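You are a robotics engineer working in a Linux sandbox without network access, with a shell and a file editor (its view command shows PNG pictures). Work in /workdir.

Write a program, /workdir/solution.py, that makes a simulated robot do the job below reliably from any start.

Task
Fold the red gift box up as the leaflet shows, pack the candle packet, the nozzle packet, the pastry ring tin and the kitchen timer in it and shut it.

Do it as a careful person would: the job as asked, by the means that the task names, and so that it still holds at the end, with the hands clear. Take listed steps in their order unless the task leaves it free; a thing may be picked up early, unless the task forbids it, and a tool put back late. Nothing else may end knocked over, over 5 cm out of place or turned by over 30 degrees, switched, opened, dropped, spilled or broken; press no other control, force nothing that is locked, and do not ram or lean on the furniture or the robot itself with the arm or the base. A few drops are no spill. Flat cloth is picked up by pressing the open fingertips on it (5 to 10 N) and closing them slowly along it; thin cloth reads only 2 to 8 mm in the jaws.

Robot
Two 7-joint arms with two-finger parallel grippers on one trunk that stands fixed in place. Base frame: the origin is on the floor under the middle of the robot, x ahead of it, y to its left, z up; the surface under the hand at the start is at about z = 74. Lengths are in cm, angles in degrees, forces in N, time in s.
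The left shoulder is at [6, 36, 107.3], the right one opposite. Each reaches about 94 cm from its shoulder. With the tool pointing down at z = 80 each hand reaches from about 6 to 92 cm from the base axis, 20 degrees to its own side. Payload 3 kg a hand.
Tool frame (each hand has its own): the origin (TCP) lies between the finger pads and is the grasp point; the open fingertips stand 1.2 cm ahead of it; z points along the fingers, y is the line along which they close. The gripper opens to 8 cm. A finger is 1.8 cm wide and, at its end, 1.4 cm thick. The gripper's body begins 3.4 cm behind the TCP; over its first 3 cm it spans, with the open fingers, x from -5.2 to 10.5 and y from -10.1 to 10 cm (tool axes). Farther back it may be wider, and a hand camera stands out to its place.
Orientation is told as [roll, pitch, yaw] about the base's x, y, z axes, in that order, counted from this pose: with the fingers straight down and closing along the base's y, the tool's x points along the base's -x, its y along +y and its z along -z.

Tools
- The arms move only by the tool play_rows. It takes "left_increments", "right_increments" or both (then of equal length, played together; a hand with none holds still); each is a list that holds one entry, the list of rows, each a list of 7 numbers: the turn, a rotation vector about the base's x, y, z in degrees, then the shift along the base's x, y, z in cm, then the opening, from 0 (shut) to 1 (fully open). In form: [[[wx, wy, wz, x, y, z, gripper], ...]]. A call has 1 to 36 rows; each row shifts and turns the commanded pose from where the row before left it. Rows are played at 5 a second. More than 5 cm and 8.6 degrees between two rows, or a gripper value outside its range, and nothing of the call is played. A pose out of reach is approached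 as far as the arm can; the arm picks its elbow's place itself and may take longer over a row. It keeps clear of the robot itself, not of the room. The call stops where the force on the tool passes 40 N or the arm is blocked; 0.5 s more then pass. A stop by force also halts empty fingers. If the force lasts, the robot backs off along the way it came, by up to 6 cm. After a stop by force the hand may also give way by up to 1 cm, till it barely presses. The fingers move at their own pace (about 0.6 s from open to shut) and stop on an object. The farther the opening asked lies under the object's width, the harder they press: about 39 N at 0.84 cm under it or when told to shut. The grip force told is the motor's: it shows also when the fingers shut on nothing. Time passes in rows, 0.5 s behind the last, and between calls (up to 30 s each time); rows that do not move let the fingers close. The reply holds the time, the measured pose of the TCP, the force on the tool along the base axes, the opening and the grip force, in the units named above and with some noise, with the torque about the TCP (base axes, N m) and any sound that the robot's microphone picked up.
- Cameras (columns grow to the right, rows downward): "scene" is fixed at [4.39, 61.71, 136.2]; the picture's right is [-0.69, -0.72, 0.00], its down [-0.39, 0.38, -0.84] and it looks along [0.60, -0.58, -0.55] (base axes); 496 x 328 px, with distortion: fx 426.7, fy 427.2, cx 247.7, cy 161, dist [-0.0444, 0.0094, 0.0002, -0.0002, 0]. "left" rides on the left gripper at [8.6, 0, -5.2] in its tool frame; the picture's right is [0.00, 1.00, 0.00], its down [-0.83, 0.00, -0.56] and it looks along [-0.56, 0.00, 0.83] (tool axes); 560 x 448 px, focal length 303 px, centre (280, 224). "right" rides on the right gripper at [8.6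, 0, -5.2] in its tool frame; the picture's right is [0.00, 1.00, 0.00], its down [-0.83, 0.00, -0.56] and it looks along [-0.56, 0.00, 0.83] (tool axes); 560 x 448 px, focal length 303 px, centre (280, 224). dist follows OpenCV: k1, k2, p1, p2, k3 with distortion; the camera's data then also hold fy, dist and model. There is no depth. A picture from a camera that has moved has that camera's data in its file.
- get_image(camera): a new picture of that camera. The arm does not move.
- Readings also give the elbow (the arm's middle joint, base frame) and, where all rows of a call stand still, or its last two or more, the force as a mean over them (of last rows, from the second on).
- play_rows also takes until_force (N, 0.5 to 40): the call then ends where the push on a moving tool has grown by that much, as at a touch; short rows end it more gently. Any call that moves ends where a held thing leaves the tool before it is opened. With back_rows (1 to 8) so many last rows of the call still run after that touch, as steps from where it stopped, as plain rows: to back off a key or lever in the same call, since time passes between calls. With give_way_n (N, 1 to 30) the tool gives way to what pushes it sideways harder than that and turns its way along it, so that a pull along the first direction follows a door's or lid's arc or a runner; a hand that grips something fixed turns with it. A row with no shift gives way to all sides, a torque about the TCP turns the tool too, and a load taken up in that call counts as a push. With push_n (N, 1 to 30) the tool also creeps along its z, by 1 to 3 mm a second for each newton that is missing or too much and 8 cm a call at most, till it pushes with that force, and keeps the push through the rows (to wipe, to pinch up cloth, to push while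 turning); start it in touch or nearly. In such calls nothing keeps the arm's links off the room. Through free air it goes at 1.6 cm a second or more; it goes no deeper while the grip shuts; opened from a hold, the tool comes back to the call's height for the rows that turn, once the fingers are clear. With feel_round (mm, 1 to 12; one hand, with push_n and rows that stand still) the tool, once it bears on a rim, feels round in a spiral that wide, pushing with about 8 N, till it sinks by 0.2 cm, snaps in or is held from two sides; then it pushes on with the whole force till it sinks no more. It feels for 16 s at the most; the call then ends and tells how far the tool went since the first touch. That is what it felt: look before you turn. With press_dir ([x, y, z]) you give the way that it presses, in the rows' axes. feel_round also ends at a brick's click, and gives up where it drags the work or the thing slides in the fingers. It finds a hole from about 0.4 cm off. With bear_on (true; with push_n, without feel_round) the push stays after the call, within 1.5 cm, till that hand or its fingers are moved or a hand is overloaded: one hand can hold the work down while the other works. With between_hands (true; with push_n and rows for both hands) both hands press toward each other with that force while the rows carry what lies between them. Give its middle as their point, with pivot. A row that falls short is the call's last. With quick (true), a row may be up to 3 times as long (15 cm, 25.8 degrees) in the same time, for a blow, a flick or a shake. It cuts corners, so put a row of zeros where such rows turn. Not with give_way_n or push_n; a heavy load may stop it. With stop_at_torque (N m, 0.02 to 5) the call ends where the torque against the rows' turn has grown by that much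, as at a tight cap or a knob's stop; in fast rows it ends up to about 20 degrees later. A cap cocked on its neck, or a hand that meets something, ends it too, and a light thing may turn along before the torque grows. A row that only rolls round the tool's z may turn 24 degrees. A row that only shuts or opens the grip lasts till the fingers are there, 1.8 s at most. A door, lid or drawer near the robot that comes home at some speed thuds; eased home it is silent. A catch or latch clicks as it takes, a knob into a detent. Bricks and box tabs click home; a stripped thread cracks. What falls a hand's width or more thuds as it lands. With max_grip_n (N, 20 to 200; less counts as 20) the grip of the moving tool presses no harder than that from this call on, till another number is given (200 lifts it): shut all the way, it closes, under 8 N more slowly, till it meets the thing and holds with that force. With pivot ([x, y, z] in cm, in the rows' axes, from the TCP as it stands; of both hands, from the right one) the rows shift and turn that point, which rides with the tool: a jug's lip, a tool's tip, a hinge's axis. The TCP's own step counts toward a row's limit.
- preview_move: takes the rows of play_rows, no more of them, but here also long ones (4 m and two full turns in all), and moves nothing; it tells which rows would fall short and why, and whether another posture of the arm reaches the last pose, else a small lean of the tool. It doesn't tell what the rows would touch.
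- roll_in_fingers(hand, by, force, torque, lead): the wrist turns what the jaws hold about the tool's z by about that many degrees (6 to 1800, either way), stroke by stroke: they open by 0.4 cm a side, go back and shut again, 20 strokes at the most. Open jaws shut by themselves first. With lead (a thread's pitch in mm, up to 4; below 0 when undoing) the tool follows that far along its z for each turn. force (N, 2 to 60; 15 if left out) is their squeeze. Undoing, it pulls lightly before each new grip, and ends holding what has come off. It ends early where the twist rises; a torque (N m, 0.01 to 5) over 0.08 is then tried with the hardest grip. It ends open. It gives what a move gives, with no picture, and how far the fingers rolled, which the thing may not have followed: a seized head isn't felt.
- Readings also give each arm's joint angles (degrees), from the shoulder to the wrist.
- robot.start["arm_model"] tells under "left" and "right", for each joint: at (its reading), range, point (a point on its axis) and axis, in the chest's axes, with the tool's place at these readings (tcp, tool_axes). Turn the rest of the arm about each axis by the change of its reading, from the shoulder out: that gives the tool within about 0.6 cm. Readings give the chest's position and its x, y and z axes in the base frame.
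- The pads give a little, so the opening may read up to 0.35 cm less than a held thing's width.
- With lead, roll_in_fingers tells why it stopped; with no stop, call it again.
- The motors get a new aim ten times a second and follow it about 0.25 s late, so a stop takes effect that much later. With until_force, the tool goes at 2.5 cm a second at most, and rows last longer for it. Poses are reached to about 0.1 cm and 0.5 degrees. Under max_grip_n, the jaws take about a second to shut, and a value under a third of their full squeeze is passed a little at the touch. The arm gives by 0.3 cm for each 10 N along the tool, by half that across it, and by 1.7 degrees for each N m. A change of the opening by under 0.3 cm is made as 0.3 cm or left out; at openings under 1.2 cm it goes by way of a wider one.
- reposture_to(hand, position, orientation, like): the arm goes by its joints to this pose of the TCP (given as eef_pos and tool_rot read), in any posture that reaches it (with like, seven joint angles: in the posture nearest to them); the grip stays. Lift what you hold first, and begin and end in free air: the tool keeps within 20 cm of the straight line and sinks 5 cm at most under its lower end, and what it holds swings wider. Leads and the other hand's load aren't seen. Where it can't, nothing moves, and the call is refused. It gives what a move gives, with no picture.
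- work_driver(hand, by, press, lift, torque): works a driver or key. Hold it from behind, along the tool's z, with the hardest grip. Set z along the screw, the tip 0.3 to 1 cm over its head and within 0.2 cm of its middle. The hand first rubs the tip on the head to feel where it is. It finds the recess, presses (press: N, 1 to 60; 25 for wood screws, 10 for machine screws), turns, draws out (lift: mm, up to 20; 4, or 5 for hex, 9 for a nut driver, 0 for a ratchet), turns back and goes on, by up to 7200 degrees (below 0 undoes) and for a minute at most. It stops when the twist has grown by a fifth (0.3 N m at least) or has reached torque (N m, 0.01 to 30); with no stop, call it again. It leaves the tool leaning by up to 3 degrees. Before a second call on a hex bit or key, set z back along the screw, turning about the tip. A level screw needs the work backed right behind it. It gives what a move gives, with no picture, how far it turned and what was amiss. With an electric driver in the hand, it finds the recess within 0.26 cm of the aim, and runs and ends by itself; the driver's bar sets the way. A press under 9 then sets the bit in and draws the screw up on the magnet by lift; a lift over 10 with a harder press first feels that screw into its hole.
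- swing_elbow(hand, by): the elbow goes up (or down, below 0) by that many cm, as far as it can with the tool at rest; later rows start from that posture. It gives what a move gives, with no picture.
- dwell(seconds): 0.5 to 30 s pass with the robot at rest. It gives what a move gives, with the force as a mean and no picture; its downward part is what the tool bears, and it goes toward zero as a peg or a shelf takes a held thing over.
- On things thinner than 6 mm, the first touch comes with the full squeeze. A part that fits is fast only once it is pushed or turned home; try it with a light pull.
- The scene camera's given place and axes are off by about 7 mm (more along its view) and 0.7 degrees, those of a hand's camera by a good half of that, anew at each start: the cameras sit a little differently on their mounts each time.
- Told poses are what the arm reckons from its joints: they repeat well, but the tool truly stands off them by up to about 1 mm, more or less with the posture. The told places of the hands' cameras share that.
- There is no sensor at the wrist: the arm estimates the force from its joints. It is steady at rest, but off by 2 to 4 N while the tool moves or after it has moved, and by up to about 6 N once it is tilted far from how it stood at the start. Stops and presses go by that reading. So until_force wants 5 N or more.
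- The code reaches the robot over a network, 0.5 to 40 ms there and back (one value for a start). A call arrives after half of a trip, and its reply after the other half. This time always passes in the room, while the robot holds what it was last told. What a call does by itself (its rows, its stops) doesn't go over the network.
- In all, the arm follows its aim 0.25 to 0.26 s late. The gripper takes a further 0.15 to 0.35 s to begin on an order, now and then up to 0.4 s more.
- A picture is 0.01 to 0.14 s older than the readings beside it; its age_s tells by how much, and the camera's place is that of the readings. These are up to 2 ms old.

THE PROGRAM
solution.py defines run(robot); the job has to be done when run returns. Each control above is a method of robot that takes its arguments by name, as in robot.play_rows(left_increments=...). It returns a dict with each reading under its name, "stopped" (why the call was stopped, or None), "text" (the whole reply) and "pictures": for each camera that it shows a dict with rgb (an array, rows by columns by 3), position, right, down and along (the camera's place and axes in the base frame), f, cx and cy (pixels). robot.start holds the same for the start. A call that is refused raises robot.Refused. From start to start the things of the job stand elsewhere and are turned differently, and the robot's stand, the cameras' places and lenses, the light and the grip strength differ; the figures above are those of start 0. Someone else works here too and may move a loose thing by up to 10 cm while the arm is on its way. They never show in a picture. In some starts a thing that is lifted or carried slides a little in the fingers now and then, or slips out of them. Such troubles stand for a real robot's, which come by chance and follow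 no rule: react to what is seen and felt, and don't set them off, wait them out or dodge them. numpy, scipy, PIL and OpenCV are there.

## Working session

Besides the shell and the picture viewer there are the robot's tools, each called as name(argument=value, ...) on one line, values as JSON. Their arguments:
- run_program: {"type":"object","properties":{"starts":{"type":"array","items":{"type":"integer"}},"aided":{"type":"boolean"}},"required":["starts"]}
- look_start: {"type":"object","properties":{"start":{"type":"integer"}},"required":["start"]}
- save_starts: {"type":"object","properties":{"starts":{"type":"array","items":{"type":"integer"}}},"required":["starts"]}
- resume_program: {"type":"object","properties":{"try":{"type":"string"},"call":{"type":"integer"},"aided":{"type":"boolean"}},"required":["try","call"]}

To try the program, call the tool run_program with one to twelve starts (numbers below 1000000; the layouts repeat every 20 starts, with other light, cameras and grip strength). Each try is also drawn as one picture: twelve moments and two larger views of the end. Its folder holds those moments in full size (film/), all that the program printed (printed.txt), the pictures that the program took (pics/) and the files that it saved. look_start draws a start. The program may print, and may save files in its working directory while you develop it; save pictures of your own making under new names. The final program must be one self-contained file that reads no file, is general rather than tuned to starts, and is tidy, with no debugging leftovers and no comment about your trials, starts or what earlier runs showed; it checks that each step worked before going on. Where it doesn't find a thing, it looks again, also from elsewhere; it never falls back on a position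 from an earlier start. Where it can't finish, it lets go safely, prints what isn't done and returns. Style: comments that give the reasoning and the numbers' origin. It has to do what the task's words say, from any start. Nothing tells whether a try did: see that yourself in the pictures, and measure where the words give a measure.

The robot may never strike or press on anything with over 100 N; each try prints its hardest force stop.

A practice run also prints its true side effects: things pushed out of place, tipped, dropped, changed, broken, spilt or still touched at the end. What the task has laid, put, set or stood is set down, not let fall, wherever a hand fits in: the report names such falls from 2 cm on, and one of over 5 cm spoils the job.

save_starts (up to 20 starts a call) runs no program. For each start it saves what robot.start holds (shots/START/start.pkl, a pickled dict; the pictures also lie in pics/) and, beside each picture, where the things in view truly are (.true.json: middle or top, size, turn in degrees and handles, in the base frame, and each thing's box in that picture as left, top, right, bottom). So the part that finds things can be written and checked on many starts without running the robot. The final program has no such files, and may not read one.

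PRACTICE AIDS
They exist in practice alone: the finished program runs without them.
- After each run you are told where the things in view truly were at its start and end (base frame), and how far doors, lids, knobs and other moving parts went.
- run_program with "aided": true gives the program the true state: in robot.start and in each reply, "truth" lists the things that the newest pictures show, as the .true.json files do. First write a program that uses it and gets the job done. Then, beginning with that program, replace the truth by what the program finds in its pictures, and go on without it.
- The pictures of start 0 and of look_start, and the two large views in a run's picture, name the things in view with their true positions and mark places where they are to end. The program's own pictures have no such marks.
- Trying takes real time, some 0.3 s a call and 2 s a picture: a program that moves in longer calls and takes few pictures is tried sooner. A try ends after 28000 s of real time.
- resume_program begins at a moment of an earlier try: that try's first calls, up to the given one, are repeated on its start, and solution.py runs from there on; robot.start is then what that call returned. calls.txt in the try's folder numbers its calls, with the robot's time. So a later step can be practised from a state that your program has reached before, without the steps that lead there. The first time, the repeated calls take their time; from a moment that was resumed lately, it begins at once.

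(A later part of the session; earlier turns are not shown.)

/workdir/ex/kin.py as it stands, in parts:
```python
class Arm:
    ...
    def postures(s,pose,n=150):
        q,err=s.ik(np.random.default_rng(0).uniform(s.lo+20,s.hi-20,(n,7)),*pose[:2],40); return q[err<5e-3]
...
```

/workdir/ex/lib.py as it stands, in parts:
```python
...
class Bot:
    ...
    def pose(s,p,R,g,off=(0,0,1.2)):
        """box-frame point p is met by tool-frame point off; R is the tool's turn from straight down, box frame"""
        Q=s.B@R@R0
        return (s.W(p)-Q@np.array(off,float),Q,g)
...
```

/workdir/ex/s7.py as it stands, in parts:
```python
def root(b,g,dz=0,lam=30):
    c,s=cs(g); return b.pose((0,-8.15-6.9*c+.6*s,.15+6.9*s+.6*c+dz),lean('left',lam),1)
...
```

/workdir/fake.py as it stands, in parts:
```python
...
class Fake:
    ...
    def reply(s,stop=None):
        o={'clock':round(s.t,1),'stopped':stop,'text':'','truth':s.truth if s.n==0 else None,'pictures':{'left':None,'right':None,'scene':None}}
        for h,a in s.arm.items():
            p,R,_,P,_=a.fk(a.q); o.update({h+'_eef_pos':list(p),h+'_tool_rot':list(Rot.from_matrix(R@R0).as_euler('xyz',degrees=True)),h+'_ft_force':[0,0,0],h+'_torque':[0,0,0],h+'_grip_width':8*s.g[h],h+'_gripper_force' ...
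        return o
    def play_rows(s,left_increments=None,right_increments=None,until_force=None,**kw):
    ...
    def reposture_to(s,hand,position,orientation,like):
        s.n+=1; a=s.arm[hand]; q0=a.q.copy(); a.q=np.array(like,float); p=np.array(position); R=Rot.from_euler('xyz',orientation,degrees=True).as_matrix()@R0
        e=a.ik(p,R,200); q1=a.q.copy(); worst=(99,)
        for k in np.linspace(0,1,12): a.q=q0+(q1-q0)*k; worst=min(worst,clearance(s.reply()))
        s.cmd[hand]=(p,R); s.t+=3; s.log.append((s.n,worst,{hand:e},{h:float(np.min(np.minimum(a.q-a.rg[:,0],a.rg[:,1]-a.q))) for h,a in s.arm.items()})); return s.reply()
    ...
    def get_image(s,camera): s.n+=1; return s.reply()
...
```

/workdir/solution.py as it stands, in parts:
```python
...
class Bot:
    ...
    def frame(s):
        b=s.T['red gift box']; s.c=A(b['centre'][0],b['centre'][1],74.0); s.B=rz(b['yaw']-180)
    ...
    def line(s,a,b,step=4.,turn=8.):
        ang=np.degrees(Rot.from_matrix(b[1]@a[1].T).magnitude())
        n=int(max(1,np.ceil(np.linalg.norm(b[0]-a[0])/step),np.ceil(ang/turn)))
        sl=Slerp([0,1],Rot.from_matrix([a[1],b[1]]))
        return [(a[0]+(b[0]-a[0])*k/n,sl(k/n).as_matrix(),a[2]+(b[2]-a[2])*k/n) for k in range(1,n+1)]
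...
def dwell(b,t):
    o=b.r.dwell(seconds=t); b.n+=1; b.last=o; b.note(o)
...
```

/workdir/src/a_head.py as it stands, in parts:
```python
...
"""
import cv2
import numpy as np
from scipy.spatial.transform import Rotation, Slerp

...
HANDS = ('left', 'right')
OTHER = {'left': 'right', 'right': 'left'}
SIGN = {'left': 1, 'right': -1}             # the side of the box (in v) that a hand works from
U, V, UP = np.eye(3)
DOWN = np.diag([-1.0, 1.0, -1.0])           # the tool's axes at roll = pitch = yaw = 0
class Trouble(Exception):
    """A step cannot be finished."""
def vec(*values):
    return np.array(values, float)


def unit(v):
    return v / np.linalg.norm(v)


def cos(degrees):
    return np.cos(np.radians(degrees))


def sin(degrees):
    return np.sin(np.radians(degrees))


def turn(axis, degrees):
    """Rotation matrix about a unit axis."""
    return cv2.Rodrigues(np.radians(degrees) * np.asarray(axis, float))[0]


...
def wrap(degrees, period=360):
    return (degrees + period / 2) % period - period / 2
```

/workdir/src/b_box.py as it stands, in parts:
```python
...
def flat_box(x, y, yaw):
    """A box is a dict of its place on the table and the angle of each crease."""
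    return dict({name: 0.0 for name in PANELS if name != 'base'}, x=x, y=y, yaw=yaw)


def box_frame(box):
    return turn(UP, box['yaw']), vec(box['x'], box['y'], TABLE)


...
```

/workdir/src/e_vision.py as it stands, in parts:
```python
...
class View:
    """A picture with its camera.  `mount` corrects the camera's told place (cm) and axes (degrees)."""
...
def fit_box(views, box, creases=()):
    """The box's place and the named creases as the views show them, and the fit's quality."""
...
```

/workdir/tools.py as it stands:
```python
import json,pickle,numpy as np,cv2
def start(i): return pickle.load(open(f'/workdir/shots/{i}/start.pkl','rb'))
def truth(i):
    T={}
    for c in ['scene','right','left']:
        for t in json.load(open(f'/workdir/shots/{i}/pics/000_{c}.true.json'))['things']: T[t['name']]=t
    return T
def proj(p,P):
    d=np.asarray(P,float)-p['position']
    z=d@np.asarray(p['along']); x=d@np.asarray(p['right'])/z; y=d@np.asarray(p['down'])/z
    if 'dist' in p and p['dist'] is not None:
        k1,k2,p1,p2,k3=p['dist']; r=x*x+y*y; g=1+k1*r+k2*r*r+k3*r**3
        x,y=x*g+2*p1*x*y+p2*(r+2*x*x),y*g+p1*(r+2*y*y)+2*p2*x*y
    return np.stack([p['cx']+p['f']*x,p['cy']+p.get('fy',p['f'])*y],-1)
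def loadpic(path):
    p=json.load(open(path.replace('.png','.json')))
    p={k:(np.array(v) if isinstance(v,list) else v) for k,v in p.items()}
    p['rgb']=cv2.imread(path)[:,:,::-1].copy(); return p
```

View /workdir/v/a.png

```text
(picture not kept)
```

```bash
cd /workdir; ls runs/036_start9 runs/042_start9; grep -n "palm(" ex/*.py | grep -v "def palm" | cut -c1-220; cat runs/035_start9/printed.txt | head -20 | cut -c1-200; cat runs/036_start9/printed.txt | cut -c1-200; cat runs/042_start9/printed.txt | cut -c1-260 | head -40; sed -n 100,124p runs/042_start9/calls.txt | cut -c1-160
```

```text
runs/036_start9:
calls.txt
film
film.png
pics
printed.txt
solution.py

runs/042_start9:
calls.txt
film
film.png
pics
printed.txt
solution.py
palm t 196.7 l [ 0.09 17.01 11.91] F [ 1.  -1.1  1.5] w 0.0 r [ 0.17 -2.66  1.07] F [-0.4 -3.3 21.1] w 0.0
 #6 | box [0.  0.  0.1] -180.0 0 RFE=84.3 LBE=81.9 RBE=90 LFE=80.3 RS=82.3 LS=79.8
bite t 203.2 l [ 0.06 19.68  0.04] F [-1.8 12.7  6.4] w 0.0 r [ 0.17 -2.64  1.07] F [-0.6 -4.1 23.1] w 0.0
 #10 | box [0.  0.  0.1] -180.0 0 RFE=84.3 LBE=81.9 RBE=90 LFE=80.3 RS=82.1 LS=80
 t 205.5 l [ 0.09 18.88  3.19] F [0.6 9.2 3.2] w 0.0 r [ 0.18 -2.7   1.07] F [-0.6 -3.7 20.8] w 0.0
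 #11 | box [-0.  -0.1  0.1] -180.0 0 RFE=84.3 FW=5.2 LBE=81.9 WT=13.6 RBE=90 IW=13.2 LFE=80.3 RS=82.2 LS=79.9
 t 207.8 l [ 0.   14.82  7.8 ] F [ 1.4 -0.4 -0.1] w 0.0 r [ 0.18 -2.7   1.07] F [-0.2 -3.2 20.8] w 0.0
 #12 | box [-0.  -0.1  0.1] -180.0 0 RFE=84.3 LBE=81.9 WT=8.1 RBE=90 IW=-1.6 LFE=80.3 RS=82.2 LS=79.9
rest #14 | box [-0.  -0.1  0.1] -180.0 0 RFE=84.3 LBE=81.9 WT=8.1 RBE=90 IW=-1.6 LFE=80.3 RS=82.1 LS=80
 t 218.4 l [-3.55  9.79  8.98] F [ 0.9  0.1 -0.6] w 0.0 r [ 0.17 -2.67  1.07] F [-0.8 -3.  21.3] w 0.0
up #16 | box [-0.  -0.1  0.1] -180.0 0 RFE=84.3 LBE=81.9 WT=8.1 RBE=90 IW=-1.6 LFE=80.3 RS=82 LS=80
  CLEAR 17 (2.3, 8, 7)
 t 220.3 l [-3.49  5.92  6.91] F [ 1.7 -1.2  0.9] w 0.0 r [ 0.18 -2.67  1.07] F [-0.6 -2.8 21.4] w 0.0
60 #17 | box [-0.  -0.1  0.1] -180.0 0 RFE=84.3 LBE=81.9 WT=8.1 RBE=90 IW=-1.6 LFE=80.3 RS=82.1 LS=79.9
 t 208.6 l [ 0.05 18.79  3.45] F [1.8 9.  2.2] w 0.0 r [ 0.16 -2.65  1.07] F [-0.5 -3.8 21.1] w 0.0
A #5 | box [-0.  -0.1  0.1] -180.0 0 RBE=90 LBE=81.9 LS=79.8 RS=82.3 RFE=84.3 LFE=80.3 IW=13.7 WT=14.3 FW=6.1
rest #6 | box [-0.  -0.1  0.1] -180.0 0 RBE=90 LBE=81.9 LS=79.7 RS=82.4 RFE=84.3 LFE=80.3 IW=1 WT=0.9
bite t 215.6 l [ 0.12 14.36  0.23] F [-1.   7.3  2.8] w 7.99 r [ 0.17 -2.63  1.07] F [-0.2 -3.3 21. ] w 0.0
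 #8 | box [-0.  -0.1  0.1] -180.0 0 RBE=90 LBE=81.9 LS=79.7 RS=82.3 RFE=84.3 LFE=80.3 IW=0.9 WT=0.8
 t 217.5 l [ 0.21 12.88  4.16] F [2.  5.4 1.9] w 7.99 r [ 0.17 -2.67  1.07] F [-0.5 -4.  20.9] w 0.0
 #9 | box [-0.  -0.1  0.1] -180.0 0 RBE=90 LBE=81.9 LS=79.8 RS=82.2 RFE=84.3 LFE=80.3 IW=16.2 WT=26.5 FW=3.1
 t 219.8 l [0.06 8.53 9.16] F [2.1 1.4 1.3] w 7.99 r [ 0.17 -2.67  1.07] F [-0.4 -3.8 21. ] w 0.0
 #10 | box [-0.  -0.1  0.1] -180.0 0 RBE=90 LBE=81.9 LS=79.7 RS=82.3 RFE=84.3 LFE=80.3 IW=15.1 WT=39.8 FW=35.9
rest #12 | box [-0.  -0.1  0.1] -180.0 0 RBE=90 LBE=81.9 LS=79.8 RS=82.2 RFE=84.3 LFE=80.3 IW=4.2 WT=19.5 FW=16.3
 t 230.8 l [-5.08 13.39  7.59] F [ 1.5  0.8 -1.1] w 0.0 r [ 0.19 -2.66  1.06] F [-0.4 -2.7 23. ] w 0.0
up #14 | box [-0.  -0.1  0.1] -180.0 0 RBE=90 LBE=81.9 LS=79.5 RS=82.4 RFE=84.3 LFE=80.3 IW=8.2 WT=29.7 FW=46.3
 t 233.3 l [-5.02  7.4   8.17] F [2.1 1.  1.9] w 0.0 r [ 0.19 -2.65  1.06] F [-0.4 -2.9 23.1] w 0.0
up #15 | box [-0.  -0.1  0.1] -180.0 0 RBE=90 LBE=81.9 LS=79.5 RS=82.4 RFE=88.2 LFE=87.8 IW=10.9 WT=35.4 FW=82.4
 t 235.0 l [-5.02  5.48  6.59] F [ 2.9 -1.6  9. ] w 0.0 r [ 0.18 -2.65  1.06] F [-1.1 -3.  23.1] w 0.0
70 #16 | box [-0.  -0.1  0.1] -180.0 0 RBE=90 LBE=81.9 LS=79.7 RS=82.2 RFE=93.3 LFE=94.8 IW=27.7 WT=41.3 FW=89.6
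free #17 | box [-0.  -0.1  0.1] -180.0 0 RBE=90 LBE=81.9 RS=82.1 RFE=93.3 LFE=94.5 IW=25.6 WT=45.2 FW=89.1
 t 238.7 l [-5.07  5.23  5.71] F [-0.1 -0.6  6.6] w 0.0 r [ -0.05 -14.54   6.19] F [ 0.1 -0.2  0.6] w 0.0
88 #18 | box [-0.  -0.1  0.1] -180.0 0 RBE=90 LBE=81.9 RS=83.1 RFE=94.5 LFE=94.5 IW=31.6 WT=57.1 FW=88.7
 t 241.2 l [-5.06  6.67  5.63] F [ 0.7 -5.1  2.9] w 4.03 r [ -0.05 -14.54   6.19] F [ 0.1 -0.2  0.6] w 0.0
open #19 | box [-0.  -0.7  0.1] -179.0 0 RBE=89.8 LBE=81.7 RS=84.3 RFE=94 LFE=93.8 IW=27 WT=62.7 FW=88.2
 t 243.5 l [-5.06  6.65  3.12] F [ 0.6 -2.3  5.3] w 3.27 r [ -0.05 -14.54   6.19] F [ 0.1 -0.2  0.5] w 0.0
f 136 #20 | box [-0.  -0.4  0.1] -180.0 0 RBE=89.7 LBE=81.6 RS=90.1 RFE=90.1 LFE=90 IW=37.7 WT=97.3 FW=88.4
 t 245.6 l [-5.06  7.36  2.19] F [ 1.  -5.9 10.2] w 2.01 r [ -0.06 -14.54   6.2 ] F [ 0.2 -0.1  0.5] w 0.0
f 175 #21 | box [0.  0.  0.1] 180.0 0 RBE=89.6 LBE=81.5 RS=90 RFE=89.5 LFE=89.5 IW=63.3 WT=96.1 FW=88.8
 t 246.7 l [-5.07  7.48  2.19] F [-0.1 -6.3  9.5] w 1.95 r [ -0.06 -14.54   6.2 ] F [ 0.1 -0.1  0.6] w 0.0
pinch #22 | box [0.  0.1 0.1] 180.0 0 RBE=89.6 LBE=81.5 RS=89.7 RFE=89.5 LFE=89.5 IW=66.3 WT=94 FW=88.8
done #24 | box [0.  0.9 5. ] 180.0 10 RBE=89.5 LBE=81.5 BW=1.3 RS=89.2 RFE=89.5 LFE=89.5 IW=67.9 WT=90.9 FW=88.7 L=1.4
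 t 245.2 l [-5.06  6.86  1.35] F [-0.3 -0.8  4.9] w 3.33 r [ -0.04 -14.16   6.22] F [ 0.5 -0.5  0.6] w 0.0
low grip 2.7 #1 | box [0.  0.  0.1] -180.0 0 RFE=89.5 WT=97.3 IW=53.8 FW=88.6 RS=90 LBE=81.6 RBE=89.6 LFE=89.5
 t 249.1 l [-5.01  8.    1.21] F [ 2.6 -4.5  3.5] w 1.02 r [ -0.04 -14.16   6.21] F [ 0.4 -0.5  0.6] w 0.0
closing grip 17.9 #2 | box [0.  0.1 0.1] -180.0 0 RFE=90 WT=72.9 IW=107.2 FW=90.5 RS=88.5 LBE=81.5 RBE=89.5 LFE=90
 t 251.2 l [-5.09  7.77  0.95] F [ 0.4 -0.9  0.3] w 1.72 r [ -0.03 -14.15   6.21] F [ 0.6 -0.8  0.5] w 0.0
loose grip 0 #4 | box [0.  0.1 0.2] -180.0 0 RFE=89.6 WT=75.8 IW=103.1 FW=89.6 RS=88.6 LBE=81.5 RBE=89.5 LFE=89.6
  NOTE 5 left 1.09 heard: click, click
 t 253.1 l [-5.08  7.66  0.64] F [-1.1 -1.5  2.1] w 1.72 r [ -0.04 -14.16   6.21] F [ 0.2 -0.8  0.9] w 0.0
down grip 0.1 #5 | box [0.  0.  0.2] -180.0 0 RFE=89.6 WT=84.1 IW=95 FW=89.4 RS=88.9 LBE=81.5 RBE=89.5 LFE=89.6
clock: 253.1
left_eef_pos: [48.62, -15.84, 75.84]
left_tool_rot: [0.1, -0.1, 0.2]
left_ft_force: [-1.1, -1.5, 2.1]
left_torque: [0.21, 0.01, 0.14]
left_grip_width: 1.72
left_gripper_force: 0.1
left_joint angles: [51.3, 47.6, -0.8, 96.0, 0.6, 36.4, 50.5]
left_elbow: [24.1, 13.51, 122.48]
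right_eef_pos: [53.66, -38.07, 81.34]
right_tool_rot: [0.1, -20.1, 90.1]
right_ft_force: [0.2, -0.8, 0.9]
right_torque: [0.08, 0.07, 0.18]
right_grip_width: 0.0
right_gripper_force: 0.1
right_joint angles: [95.0, -60.9, -111.1, 134.6, -59.4, 44.2, -63.0]
right_elbow: [16.2, -64.31, 120.09]
left joints allow a turn about the tool's z of: [290.0, -90.0]
chest position: [-0.01, 0.01, 107.3]
chest axes: [[1.0, 0.0, 0.0001], [0.0, 1.0, 0.0], [-0.0001, 0.0, 1.0]]
heard: click, click
stopped in row 6 (left hand): the force on the tool changed by as much as was asked; the commanded pose now lies on the row's line, as far along as the tool got
opened #6 | box [0.  0.  0.2] -180.0 0 RFE=89.6 WT=84.1 IW=95 FW=89.4 RS=88.9 LBE=81.5 RBE=89.5 LFE=89.6
done #7 | box [0.  0.  0.2] -180.0 0 RFE=89.6 WT=84.1 IW=95 FW=89.4 RS=88.9 LBE=81.5 RBE=89.5 LFE=89.6
100 208.6 s dwell
101 211.7 s play_rows
102 213.6 s play_rows
103 215.6 s play_rows
104 217.5 s play_rows
105 219.8 s play_rows
106 222.3 s dwell
107 225.6 s play_rows
108 227.7 s play_rows
109 230.8 s play_rows
110 233.3 s play_rows
111 235.0 s play_rows
112 237.0 s play_rows
113 238.7 s play_rows
114 241.2 s play_rows
115 243.5 s play_rows
116 245.2 s play_rows
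117 249.1 s play_rows
118 250.3 s play_rows
119 251.2 s play_rows
120 253.1 s play_rows
121 254.9 s play_rows
122 255.8 s play_rows
123 256.9 s play_rows
124 256.9 s get_image
```

```bash
cd /workdir; sed -n '/^def palm/,$p' runs/036_start9/solution.py | sed -n '/^def front_close/,$p' | cut -c1-260; tail -5 runs/035_start9/solution.py | cut -c1-200; tail -6 runs/043_start9/solution.py | cut -c1-250; tail -5 runs/044_start9/solution.py | cut -c1-250; tail -8 runs/034_start9/solution.py | cut -c1-250
```

```text
def front_close(b,u=-5):
    h='left'; p,R,g=b.cmd['right']; b.go(right=[(p+b.B@A(0,-1,2),R,g),(p+b.B@A(0,-3.2,4.6),R,g),(p+b.B@A(0,-12,6),R,g)],step=2.6); b.sync('right'); b.angles('free')
    off=(0,-1.4,1.2); P=lambda v,z,t=20:b.pose((u,v,z),rx(-t),0,off)
    arc=lambda f:(7.9-4*cs(f)[1]+.15*cs(f)[0],5.2+4*cs(f)[0]+.15*cs(f)[1])
    b.play({h:[P(*arc(f),t) for f,t in zip(np.linspace(70,88,6),np.linspace(20,0,6))]}); b.st(); b.angles('88')
    J=lambda vi,z,w:b.pose((u,vi+w/2,z),np.eye(3),w/8)
    v0,z0=arc(88); v0+=1.4
    b.play({h:[J(v0-.6*k,z0,4.0*k) for k in np.linspace(0,1,10)]}); b.st(); b.angles('open')
    for ff in (range(96,137,5),range(140,177,5)):
        rows=[]
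        for f in ff:
            r=np.interp(f,[90,150],[2.8,3.4]); vi=7.48-r*cs(f)[1]+.15*cs(f)[0]; rows.append(J(vi,5.07+r*cs(f)[0]+.15*cs(f)[1],np.interp(f,[96,130],[8.7,8.35])-vi))
        b.play({h:rows},max_grip_n=25); b.st(); b.angles('f %d'%f)
    b.play({h:[J(7.81,1.7,0)]*3},max_grip_n=25); b.st(); b.angles('pinch')
    b.play({h:[J(6.8,1.7,2)]*3}); b.go(left=J(6.8,8,2)); b.angles('done')
def run(robot):
    b=Bot(robot); b.frame()
    front_lift(b); front_roll(b); front_close(b); b.look('scene'); b.look('left')
    b.play({h:[P(7.9-4*cs(f)[1]+.15*cs(f)[0],5.2+4*cs(f)[0]+.15*cs(f)[1]) for f in range(10,61,8)]}); b.st(); b.angles('60')
def run(robot):
    b=Bot(robot); b.frame()
    b.go(left=b.pose((0,17,12),rx(1),0)); release(b,'right',8)
    palm(b,'right',-5.2); front_lift(b); front_roll(b); b.look('scene'); b.look('left')
        q=P(0,4,0,back=7); b.go(right=[up(b.cmd['right'],30),up(q,30),q]); twist(b,P,over,name)
def hold_front(b):
    P=lambda w,z:tooled(b,A(0,7.81,z),A(0,0,-1),-U,w)
    b.go(right=b.pose((0,-22,30),rz(0),.5)); b.go(left=[up(P(4,9),22),P(4,9),P(4,3.7)],step=3); b.sync('left'); b.play({'left':[P(0,3.7)]*3})
def run(robot):
    b=Bot(robot); back_up(b,(47,-27),20); hold_front(b); b.angles('held'); wings(b); b.go(right=b.pose((-22,-14,26),rz(0),1)); b.look('right'); b.angles()
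    b.go(right=b.pose((0,-22,30),rz(0),.5)); b.go(left=[up(front_grip(b,4),22),front_grip(b,4,9),front_grip(b,4)],step=3); b.sync('left'); b.play({'left':[front_grip(b,0)]*3})
def shift(b,c,yaw):
    b.c=A(*c,74); b.B=rz(yaw); b.go(left=front_grip(b,0,3.75),step=1.5,turn=4)
def run(robot):
    b=Bot(robot); b.cmd['left']=(*b.cmd['left'][:2],0); b.go(right=(A(36,-45,102),rz(12)@R0,1)); shift(b,(44.5,-27),12); b.look('right'); b.angles('held'); wings(b); b.go(right=b.pose((-12,-16,30),rz(0),1)); b.look('right'); b.angles()
def ears(b):
    ear(b,'right',1,-1,145); ear(b,'right',-1,-1,152)
    b.go(right=b.pose((0,-17,8),lean('right',22),1)); release(b,'left',8); press(b,'right',(0,-17))
    b.go(left=b.pose((0,16.3,8),RL,0))
    ear(b,'left',1,1,145); ear(b,'left',-1,1,152)
V=True
def run(robot):
    b=Bot(robot); b.frame(); far_side(b); ears(b)
```

```bash
cd /workdir; cat > src/c_arm.py <<'E'


# ---------------------------------------------------------------------------------------------
# Poses of the tool, and a model of the arms to check a motion on before it is played
# ---------------------------------------------------------------------------------------------
Pose = namedtuple('Pose', 'p R opening')    # the TCP, the tool's axes as columns, the jaws in cm
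TIP = 1.2                                   # the fingertips' end stands this far ahead of the TCP
FINGER = 1.4                                # thickness of a finger at its end


def axes(z, camera):
    """Tool axes with the fingers along z and the camera (the tool's x) toward a side."""
    x = unit(camera - (camera @ z) * z)
    return np.c_[x, np.cross(z, x), z]


def leaning(toward, degrees, camera):
    """Fingers down, with the hand's body leaning toward a side."""
    return axes(-UP * cos(degrees) - toward * sin(degrees), camera)


def tool(point, R, opening, aside=0 * U):
    """The pose that puts the fingers' end on a point: its middle, or `aside` along the jaws."""
    offset = np.sign(aside @ R[:, 1]) * np.linalg.norm(aside)
    return Pose(np.asarray(point, float) - R @ (0, offset, TIP), R, opening)


def shifted(pose, by):
    return pose._replace(p=pose.p + by)


def at_height(pose, z):
    return pose._replace(p=vec(*pose.p[:2], z))


def moved(pose, R, t):
    return Pose(R @ pose.p + t, R @ pose.R, pose.opening)


# Denavit-Hartenberg rows (a, d, alpha) with the distances between the axes in
# robot.start['arm_model']; the angle of a row is SENSE * reading + ZERO.
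LINKS = ((0, 0, 0), (0, 0, -90), (0, 31.6, 90), (8.25, 0, 90), (-8.25, 38.4, -90), (0, 0, 90), (8.8, 0, 90))
SENSE, ZERO = vec(1, 1, 1, -1, 1, -1, 1), vec(0, 0, 0, 0, 0, 180, 45)
# Balls (x, y, z, radius) that cover each link and the gripper, sized from pictures of the robot.
LINK_BALLS = (
    ((0, 0, 0, 6), (0, -7, 0, 6), (0, 0, -12, 6), (0, 0, -18, 6)),
    ((0, 0, 7, 6), (0, -6, 0, 6), (0, -12, 0, 6), (0, -17, 0, 6)),
    ((0, 0, -12, 6), (0, 0, -6, 6), (8.25, 0, 0, 5.7), (8.25, 5.5, 0, 5.7), (4, 3, -2, 5.7)),
    ((0, 0, 0, 5.7), (0, 0, 5.5, 5.7), (-8.25, 6, 0, 5.7), (-8.25, 10, 0, 5.7), (-4, 3, 3, 5.7)),
    ((0, 0, -22, 5.7), (0, 3, -19, 5.3), (0, 6, -15, 4.3), (0, 8, -10, 3.8), (0, 8.5, -5, 4.2),
     (0, 8, 0, 5.2), (0, 5, 0, 5.2)),
    ((0, 0, 0, 5), (0, 0, 2, 5), (8.8, 0, 0, 4.7), (8.8, 4, 0, 4.6), (8.8, -3, 0, 4.6), (4.4, 1.5, 0, 5)),
    ((0, 0, 7.5, 4.6), (4.3, 4.3, 8, 3.2)))
GRIPPER_BALLS = ([(0, y, z, 2.5) for y in np.linspace(-7.6, 7.6, 6) for z in (-5.8, -8.5)]
                 + [(9, 0, -6.5, 2.0), (5, 0, -8, 2), (-3.8, 0, -5.4, 2), (-3.8, 0, -7.3, 2), (0, 0, 0, 1.4)])
ARM_BALLS = sum(map(len, LINK_BALLS[:6]))   # the balls after these are fixed to the tool


class Arm:
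    """Kinematics for many postures at once; `q` holds a row of seven readings for each."""

    def __init__(self, hand, start):
        self.low, self.high = np.array(start['arm_model'][hand]['range'], float).T
        # An elbow under 20 degrees is all but straight; the wrist's axes line up at 0.
        self.usable = np.maximum(self.low, (-180, -180, -180, 20, -180, 0, -360))
        self.shoulder = vec(6, 36 * SIGN[hand], 107.3)
        self.root = np.diag(vec(1, -SIGN[hand], 1, 1))      # the left arm mirrors the right one
        self.root[:3, 3] = self.shoulder
        self.fixed = [np.block([[turn(U, alpha), vec(a, -d * sin(alpha), d * cos(alpha))[:, None]],
                                [vec(0, 0, 0, 1)]]) for a, d, alpha in LINKS]
        self.to_tool = np.eye(4)
        p, R, _ = measured(start, hand)
        flange = self.frames(np.array([start[hand + '_joint angles']]))[0, 6]
        self.to_tool = np.linalg.inv(flange) @ np.block([[R, p[:, None]], [vec(0, 0, 0, 1)]])

    def frames(self, q):
        """The frames of the seven links and of the tool."""
        angles = SENSE * q + ZERO
        c, s = cos(angles)[..., None], sin(angles)[..., None]
        frames, T = np.empty((len(q), 8, 4, 4)), np.tile(self.root, (len(q), 1, 1))
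        for i, fixed in enumerate(self.fixed):
            T = (T.reshape(-1, 4) @ fixed).reshape(-1, 4, 4)
            x, y = T[..., 0].copy(), T[..., 1].copy()
            T[..., 0], T[..., 1] = c[:, i] * x + s[:, i] * y, c[:, i] * y - s[:, i] * x
            frames[:, i] = T
        frames[:, 7] = T @ self.to_tool
        return frames

    def solve(self, q, p, R, rounds):
        """Least joint motion toward the poses, as the robot's own; returns q and the miss in cm."""
        for _ in range(rounds):
            frames = self.frames(q)[:, :, :3]
            spin = frames[:, :7, :, 2] * (SENSE * self.root[1, 1])[:, None]
            tcp, now = frames[:, 7, :, 3], frames[:, 7, :, :3]
            J = np.concatenate([np.cross(spin, tcp[:, None] - frames[:, :7, :, 3]) / 30, spin], 2)
            error = np.c_[(p - tcp) / 30, np.cross(now, R, axis=1).sum(2) / 2]
            error *= np.minimum(1, 0.4 / (np.linalg.norm(error, axis=1, keepdims=True) + 1e-9))
            step = J @ np.linalg.solve(J.transpose(0, 2, 1) @ J + 1e-3 * np.eye(6), error[..., None])
            q = np.clip(q + np.degrees(step[..., 0]), self.low, self.high)
        reached = self.frames(q)[:, 7, :3]
        return q, (np.linalg.norm(reached[..., 3] - p, axis=1)
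                   + 15 * np.linalg.norm(reached[..., :3] - R, axis=(1, 2)))

    def margin(self, q):
        return np.minimum(q - self.usable, self.high - q).min(-1)

    def balls(self, q):
        frames = self.frames(q)[:, :, :3]
        groups = [np.array(group, float) for group in (*LINK_BALLS, GRIPPER_BALLS)]
        centres = [np.c_[g[:, :3], np.ones(len(g))] @ frames[:, i].transpose(0, 2, 1) for i, g in enumerate(groups)]
        radii = np.vstack(groups)[:, 3:]
        return np.concatenate([np.concatenate(centres, 1), np.tile(radii, (len(q), 1, 1))], 2)


def measured(reply, hand):
    R = Rotation.from_euler('xyz', reply[hand + '_tool_rot'], degrees=True).as_matrix() @ DOWN
    return Pose(vec(*reply[hand + '_eef_pos']), R, reply[hand + '_grip_width'])


def arm_gap(left, right):
    """Least gap between two arms' balls over a motion; the grippers' gap is the motion's own affair."""
    a, b = left[..., :3], right[..., :3]
    squares = (a ** 2).sum(-1)[..., None] + (b ** 2).sum(-1)[:, None] - 2 * a @ b.transpose(0, 2, 1)
    gaps = np.sqrt(np.maximum(squares, 0)).min(0) - left[0, :, 3:] - right[0, :, 3]
    gaps[ARM_BALLS:, ARM_BALLS:] = np.inf
    return gaps.min()
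E
sed -i 's/^import cv2$/from collections import namedtuple\n\nimport cv2/; s/import Rotation, Slerp/import Rotation/' src/a_head.py
cat > t.py <<'E'
import tools,time
exec(''.join(open('/workdir/src/%s.py'%f).read() for f in ('a_head','b_box','c_arm')))
np.set_printoptions(precision=2,suppress=True,linewidth=200)
G={'np':np,'Rot':Rotation,'R0':DOWN}; exec(open('ex/arms.py').read(),G)
for i in (0,3,9):
  st=tools.start(i)
  for h in HANDS:
    a=Arm(h,st); print(i,h,a.to_tool[:3].ravel(), st['chest position'])
    b=a.balls(np.array([st[h+'_joint angles']]))[0]; o=G['spheres'](st,h)[0]; print(abs(b[:45]-o[:45,:4]).max())
q=np.random.default_rng(0).uniform(a.low+20,a.high-20,(1000,7)); t=time.time(); q,e=a.solve(q,vec(50,-20,80),DOWN,25); print(time.time()-t,(e<.2).mean())
E
python t.py
```

```text
0 left [-0.71  0.71 -0.    0.    0.71  0.71 -0.    0.01  0.    0.    1.   20.68] [-0.01, 0.02, 107.31]
1.4210854715202004e-14
0 right [-0.71 -0.71 -0.    0.02  0.71 -0.71  0.   -0.01 -0.    0.    1.   20.72] [-0.01, 0.02, 107.31]
2.842170943040401e-14
3 left [-0.71  0.71  0.    0.03  0.71  0.71 -0.    0.    0.    0.    1.   20.66] [0.0, 0.0, 107.29]
2.842170943040401e-14
3 right [-0.71 -0.71  0.    0.07  0.71 -0.71  0.    0.01  0.    0.    1.   20.67] [0.0, 0.0, 107.29]
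2.842170943040401e-14
9 left [-0.71  0.71  0.   -0.01  0.71  0.71 -0.    0.02  0.    0.    1.   20.7 ] [-0.0, 0.01, 107.3]
2.842170943040401e-14
9 right [-0.71 -0.71  0.   -0.07  0.71 -0.71  0.   -0.02 -0.    0.    1.   20.7 ] [-0.0, 0.01, 107.3]
2.842170943040401e-14
0.038101911544799805 0.556
```

```bash
cd /workdir; cat > src/f_robot.py <<'E'


# ---------------------------------------------------------------------------------------------
# Moving the hands: for real, and in rehearsal
# ---------------------------------------------------------------------------------------------
# A hand that has no part in a motion waits out to its side, over a foot above the table.
PARKED = {'left': Pose(vec(38, 44, 108), DOWN, 8), 'right': Pose(vec(28, -60, 108), DOWN, 8)}


class Hands:
    """Motions are written against this class, with all poses in the box's frame."""
    box = None

    def in_room(self, pose):
        return moved(pose, *box_frame(self.box))

    def in_box(self, pose):
        R, t = box_frame(self.box)
        return moved(pose, R.T, -R.T @ t)

    def aim(self, hand):
        return self.in_box(self.aims[hand])

    def rows(self, hand, poses, step):
        """Straight lines through the poses, in rows of at most `step` cm and 2.7 degrees per cm."""
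        rows, a = [], self.aims[hand]
        for b in map(self.in_room, poses):
            swing = Rotation.from_matrix(b.R @ a.R.T).as_rotvec()
            angle = np.degrees(np.linalg.norm(swing)) / np.clip(2.7 * step, 4, 8)
            count = int(np.ceil(max(1, np.linalg.norm(b.p - a.p) / step, angle)))
            rows += [Pose(a.p + k * (b.p - a.p), cv2.Rodrigues(k * swing)[0] @ a.R,
                          a.opening + k * (b.opening - a.opening)) for k in np.arange(1, count + 1) / count]
            a = b
        return rows

    def go(self, hand, *poses, step=3, **options):
        return self.play({hand: self.rows(hand, poses, step)}, **options)

    def together(self, step=3, **poses):
        self.play({hand: self.rows(hand, way, step) for hand, way in poses.items()})

    def approach(self, hand, *poses, step=3):
        """Go through free air, then take out what the arm has missed its aim by."""
        self.go(hand, *poses, step=step)
        self.sync(hand)

    def grip(self, hand, opening, **options):
        self.go(hand, *[self.aim(hand)._replace(opening=opening)] * 4, **options)

    def rise(self, hand, z):
        self.go(hand, at_height(self.aim(hand), z))


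class Rehearsal(Hands):
    """Stands in for the robot and only notes where the hands would go."""

    def __init__(self, box):
        self.box, self.aims, self.path = dict(box), {}, []

    def enter(self, **poses):
        self.aims = {hand: self.in_room(pose) for hand, pose in poses.items()}
        self.path = [poses]

    def play(self, rows, **options):
        for k in range(max(map(len, rows.values()))):
            self.aims.update({hand: way[k] for hand, way in rows.items() if k < len(way)})
            self.path.append({hand: self.aim(hand) for hand in self.aims})

    def touch(self, hand, pose, force):
        self.go(hand, pose)
        return 0.0

    def pinch(self, hand, widths, force):
        pass

    def sync(self, *args, **options):
        pass

    wait = confirm = bear_on = sync


class Job(Hands):
    """The real robot, and all that is known of the box and the room."""

    def __init__(self, robot):
        self.robot, self.reply = robot, robot.start
        self.arms = {hand: Arm(hand, robot.start) for hand in HANDS}
        self.aims = {hand: measured(robot.start, hand) for hand in HANDS}
        self.mounts = {hand: np.zeros(6) for hand in HANDS}
        self.box = flat_box(0, 0, 0)
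        self.room = self.postures = None
        self.clicks = 0
        self.keep = KEEP

    def joints(self, hand):
        return np.array([self.reply[hand + '_joint angles']], float)

    def width(self, hand):
        return self.reply[hand + '_grip_width']

    def sync(self, hand):
        self.aims[hand] = measured(self.reply, hand)._replace(opening=self.aims[hand].opening)

    def play(self, rows, **options):
        """Play rows of poses; returns whether a touch that was asked for ended them."""
        count = max(map(len, rows.values()))
        rows = {hand: way + way[-1:] * (count - len(way)) for hand, way in rows.items()}
        for first in range(0, count, 36):
            increments = {}
            for hand, way in rows.items():
                way = [self.aims[hand]] + way[first:first + 36]
                increments[hand + '_increments'] = [[
                    [*Rotation.from_matrix(b.R @ a.R.T).as_rotvec(degrees=True).tolist(), *(b.p - a.p).tolist(),
                     float(np.clip(b.opening / 8, 0, 1))] for a, b in zip(way, way[1:])]]
                self.aims[hand] = way[-1]
            self.reply = self.robot.play_rows(**increments, **options)
            self.clicks += sum(line.count('click') for line in self.reply['text'].splitlines()
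                               if line.startswith('heard'))
            stopped = self.reply['stopped']
            # The arm gives by 1.2 cm under the 40 N that stop a call; more means that it fell short.
            short = any(np.linalg.norm(measured(self.reply, hand).p - self.aims[hand].p) > 1.8 for hand in rows)
            if stopped or short or 'push_n' in options:
                for hand in rows:
                    self.sync(hand)
            if stopped and 'until_force' in options:
                return True
            if stopped or (short and 'push_n' not in options):
                raise Trouble(stopped or 'a hand fell short of its pose')
        return False

    def touch(self, hand, pose, force):
        """Creep toward the pose till the push has grown by `force`; returns how far short that was."""
        self.go(hand, pose, step=0.3, until_force=force)
        return np.linalg.norm(self.in_box(measured(self.reply, hand)).p - pose.p)

    def bear_on(self, hand, force):
        """Press straight down, and keep pressing while the other hand works."""
        self.sync(hand)
        self.play({hand: [self.aims[hand]] * 6}, push_n=force, bear_on=True, press_dir=[0, 0, -1])

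    def pinch(self, hand, widths, force):
        """Shut the jaws, and make sure that they hold something as thick as expected."""
        self.grip(hand, 0, max_grip_n=force)
        self.wait(0.5)
        if not widths[0] < self.width(hand) < widths[1]:
            raise Trouble(f'the {hand} jaws read {self.width(hand)} cm')

    def wait(self, seconds):
        self.reply = self.robot.dwell(seconds=seconds)

    def enter(self, **poses):
        """Bring both arms, high over the table, into the postures that the plan has chosen."""
        goals = {hand: self.in_room(poses[hand]) if hand in poses else PARKED[hand] for hand in HANDS}

        def gap_if_first(hand):
            q = {h: np.linspace(self.joints(h)[0], self.postures[h] if h == hand else self.joints(h)[0], 8)
                 for h in HANDS}
            return arm_gap(*(self.arms[h].balls(q[h]) for h in HANDS))

        for hand in sorted(HANDS, key=gap_if_first, reverse=True):
            if np.abs(self.postures[hand] - self.joints(hand)).max() > 4:
                self.reposture(hand, goals[hand], self.postures[hand])
        self.play({hand: self.rows(hand, [self.in_box(goals[hand])], 3) for hand in HANDS})

    def reposture(self, hand, pose, posture):
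        angles = Rotation.from_matrix(pose.R @ DOWN).as_euler('xyz', degrees=True)
        try:
            self.reply = self.robot.reposture_to(hand=hand, position=pose.p.tolist(),
                                                 orientation=angles.tolist(), like=posture.tolist())
        except self.robot.Refused as refusal:
            raise Trouble(f'the {hand} arm cannot change its posture: {refusal}')
        self.sync(hand)

    def view(self, hand):
        self.reply = self.robot.get_image(camera=hand)
        p, R, opening = measured(self.reply, hand)
        # Balls along each finger, and over the other arm, mask what the robot itself hides.
        balls = [(*(p + R @ (0, side * (opening / 2 + y), z)), radius)
                 for side in (1, -1) for y, z, radius in ((0.6, 0.4, 1.4), (0.9, -1, 1.6), (1.3, -2.4, 1.9))]
        other = self.arms[OTHER[hand]].balls(self.joints(OTHER[hand]))[0] + (0, 0, 0, 0.7)
        return View(self.reply['pictures'][hand], self.mounts[hand], np.vstack([balls, other]))

    def look(self, *creases, hands=HANDS):
        """Measure the box's place and the named creases; returns how far the box was off, in cm."""
        views = [self.view(hand) for hand in hands]
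        box, quality = fit_box(views, self.box, creases)
        if quality < 0.6:
            raise Trouble('the box does not look as expected')
        off = np.hypot(box['x'] - self.box['x'], box['y'] - self.box['y']) + abs(box['yaw'] - self.box['yaw']) / 5
        self.box = box
        return off

    def confirm(self, *hands):
        """A last look before a contact, since someone may have moved the box meanwhile."""
        if self.look(hands=hands) > 1.5:
            raise Trouble('the box has been moved')
E
cat > ex/r6.py <<'E'
import pickle
KEEP=.6
def run(robot):
    job=Job(robot); job.box=dict(job.box,x=0,y=0); out=[]
    def look():
        for h in HANDS:
            job.view(h); out.append((h,job.reply['pictures'][h],measured(job.reply,h)[:2]))
    R=leaning(U,12,-U)
    job.together(step=4,**{h:[Pose(vec(36,y,50)-R@vec(8.6,0,-5.2),R,8)] for h,y in (('left',12),('right',-28))}); look()
    T={t['name']:t for t in (job.reply['truth']['things'] if isinstance(job.reply['truth'],dict) else job.reply['truth'])}
    b=T['red gift box']; job.box=flat_box(*b['centre'][:2],wrap(b['yaw']-180))
    job.together(step=4,**{h:[tool((0,v,26),leaning(SIGN[h]*V,10,SIGN[h]*V),8)] for h,v in (('left',14),('right',-26))}); look()
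    pickle.dump((out,T,{k:v for k,v in robot.start.items() if k not in('pictures','truth')}),open('survey.pkl','wb'))
E
cat src/a_head.py src/b_box.py src/c_arm.py src/e_vision.py src/f_robot.py ex/r6.py > solution.py; python -c "
exec(open('solution.py').read()); print(leaning(U,12,-U), Rotation.from_euler('y',12,degrees=True).as_matrix()@DOWN)"
```

```text
[[-0.9781476   0.         -0.20791169]
 [ 0.          1.         -0.        ]
 [ 0.20791169 -0.         -0.9781476 ]] [[-0.9781476   0.         -0.20791169]
 [ 0.          1.          0.        ]
 [ 0.20791169  0.         -0.9781476 ]]
```

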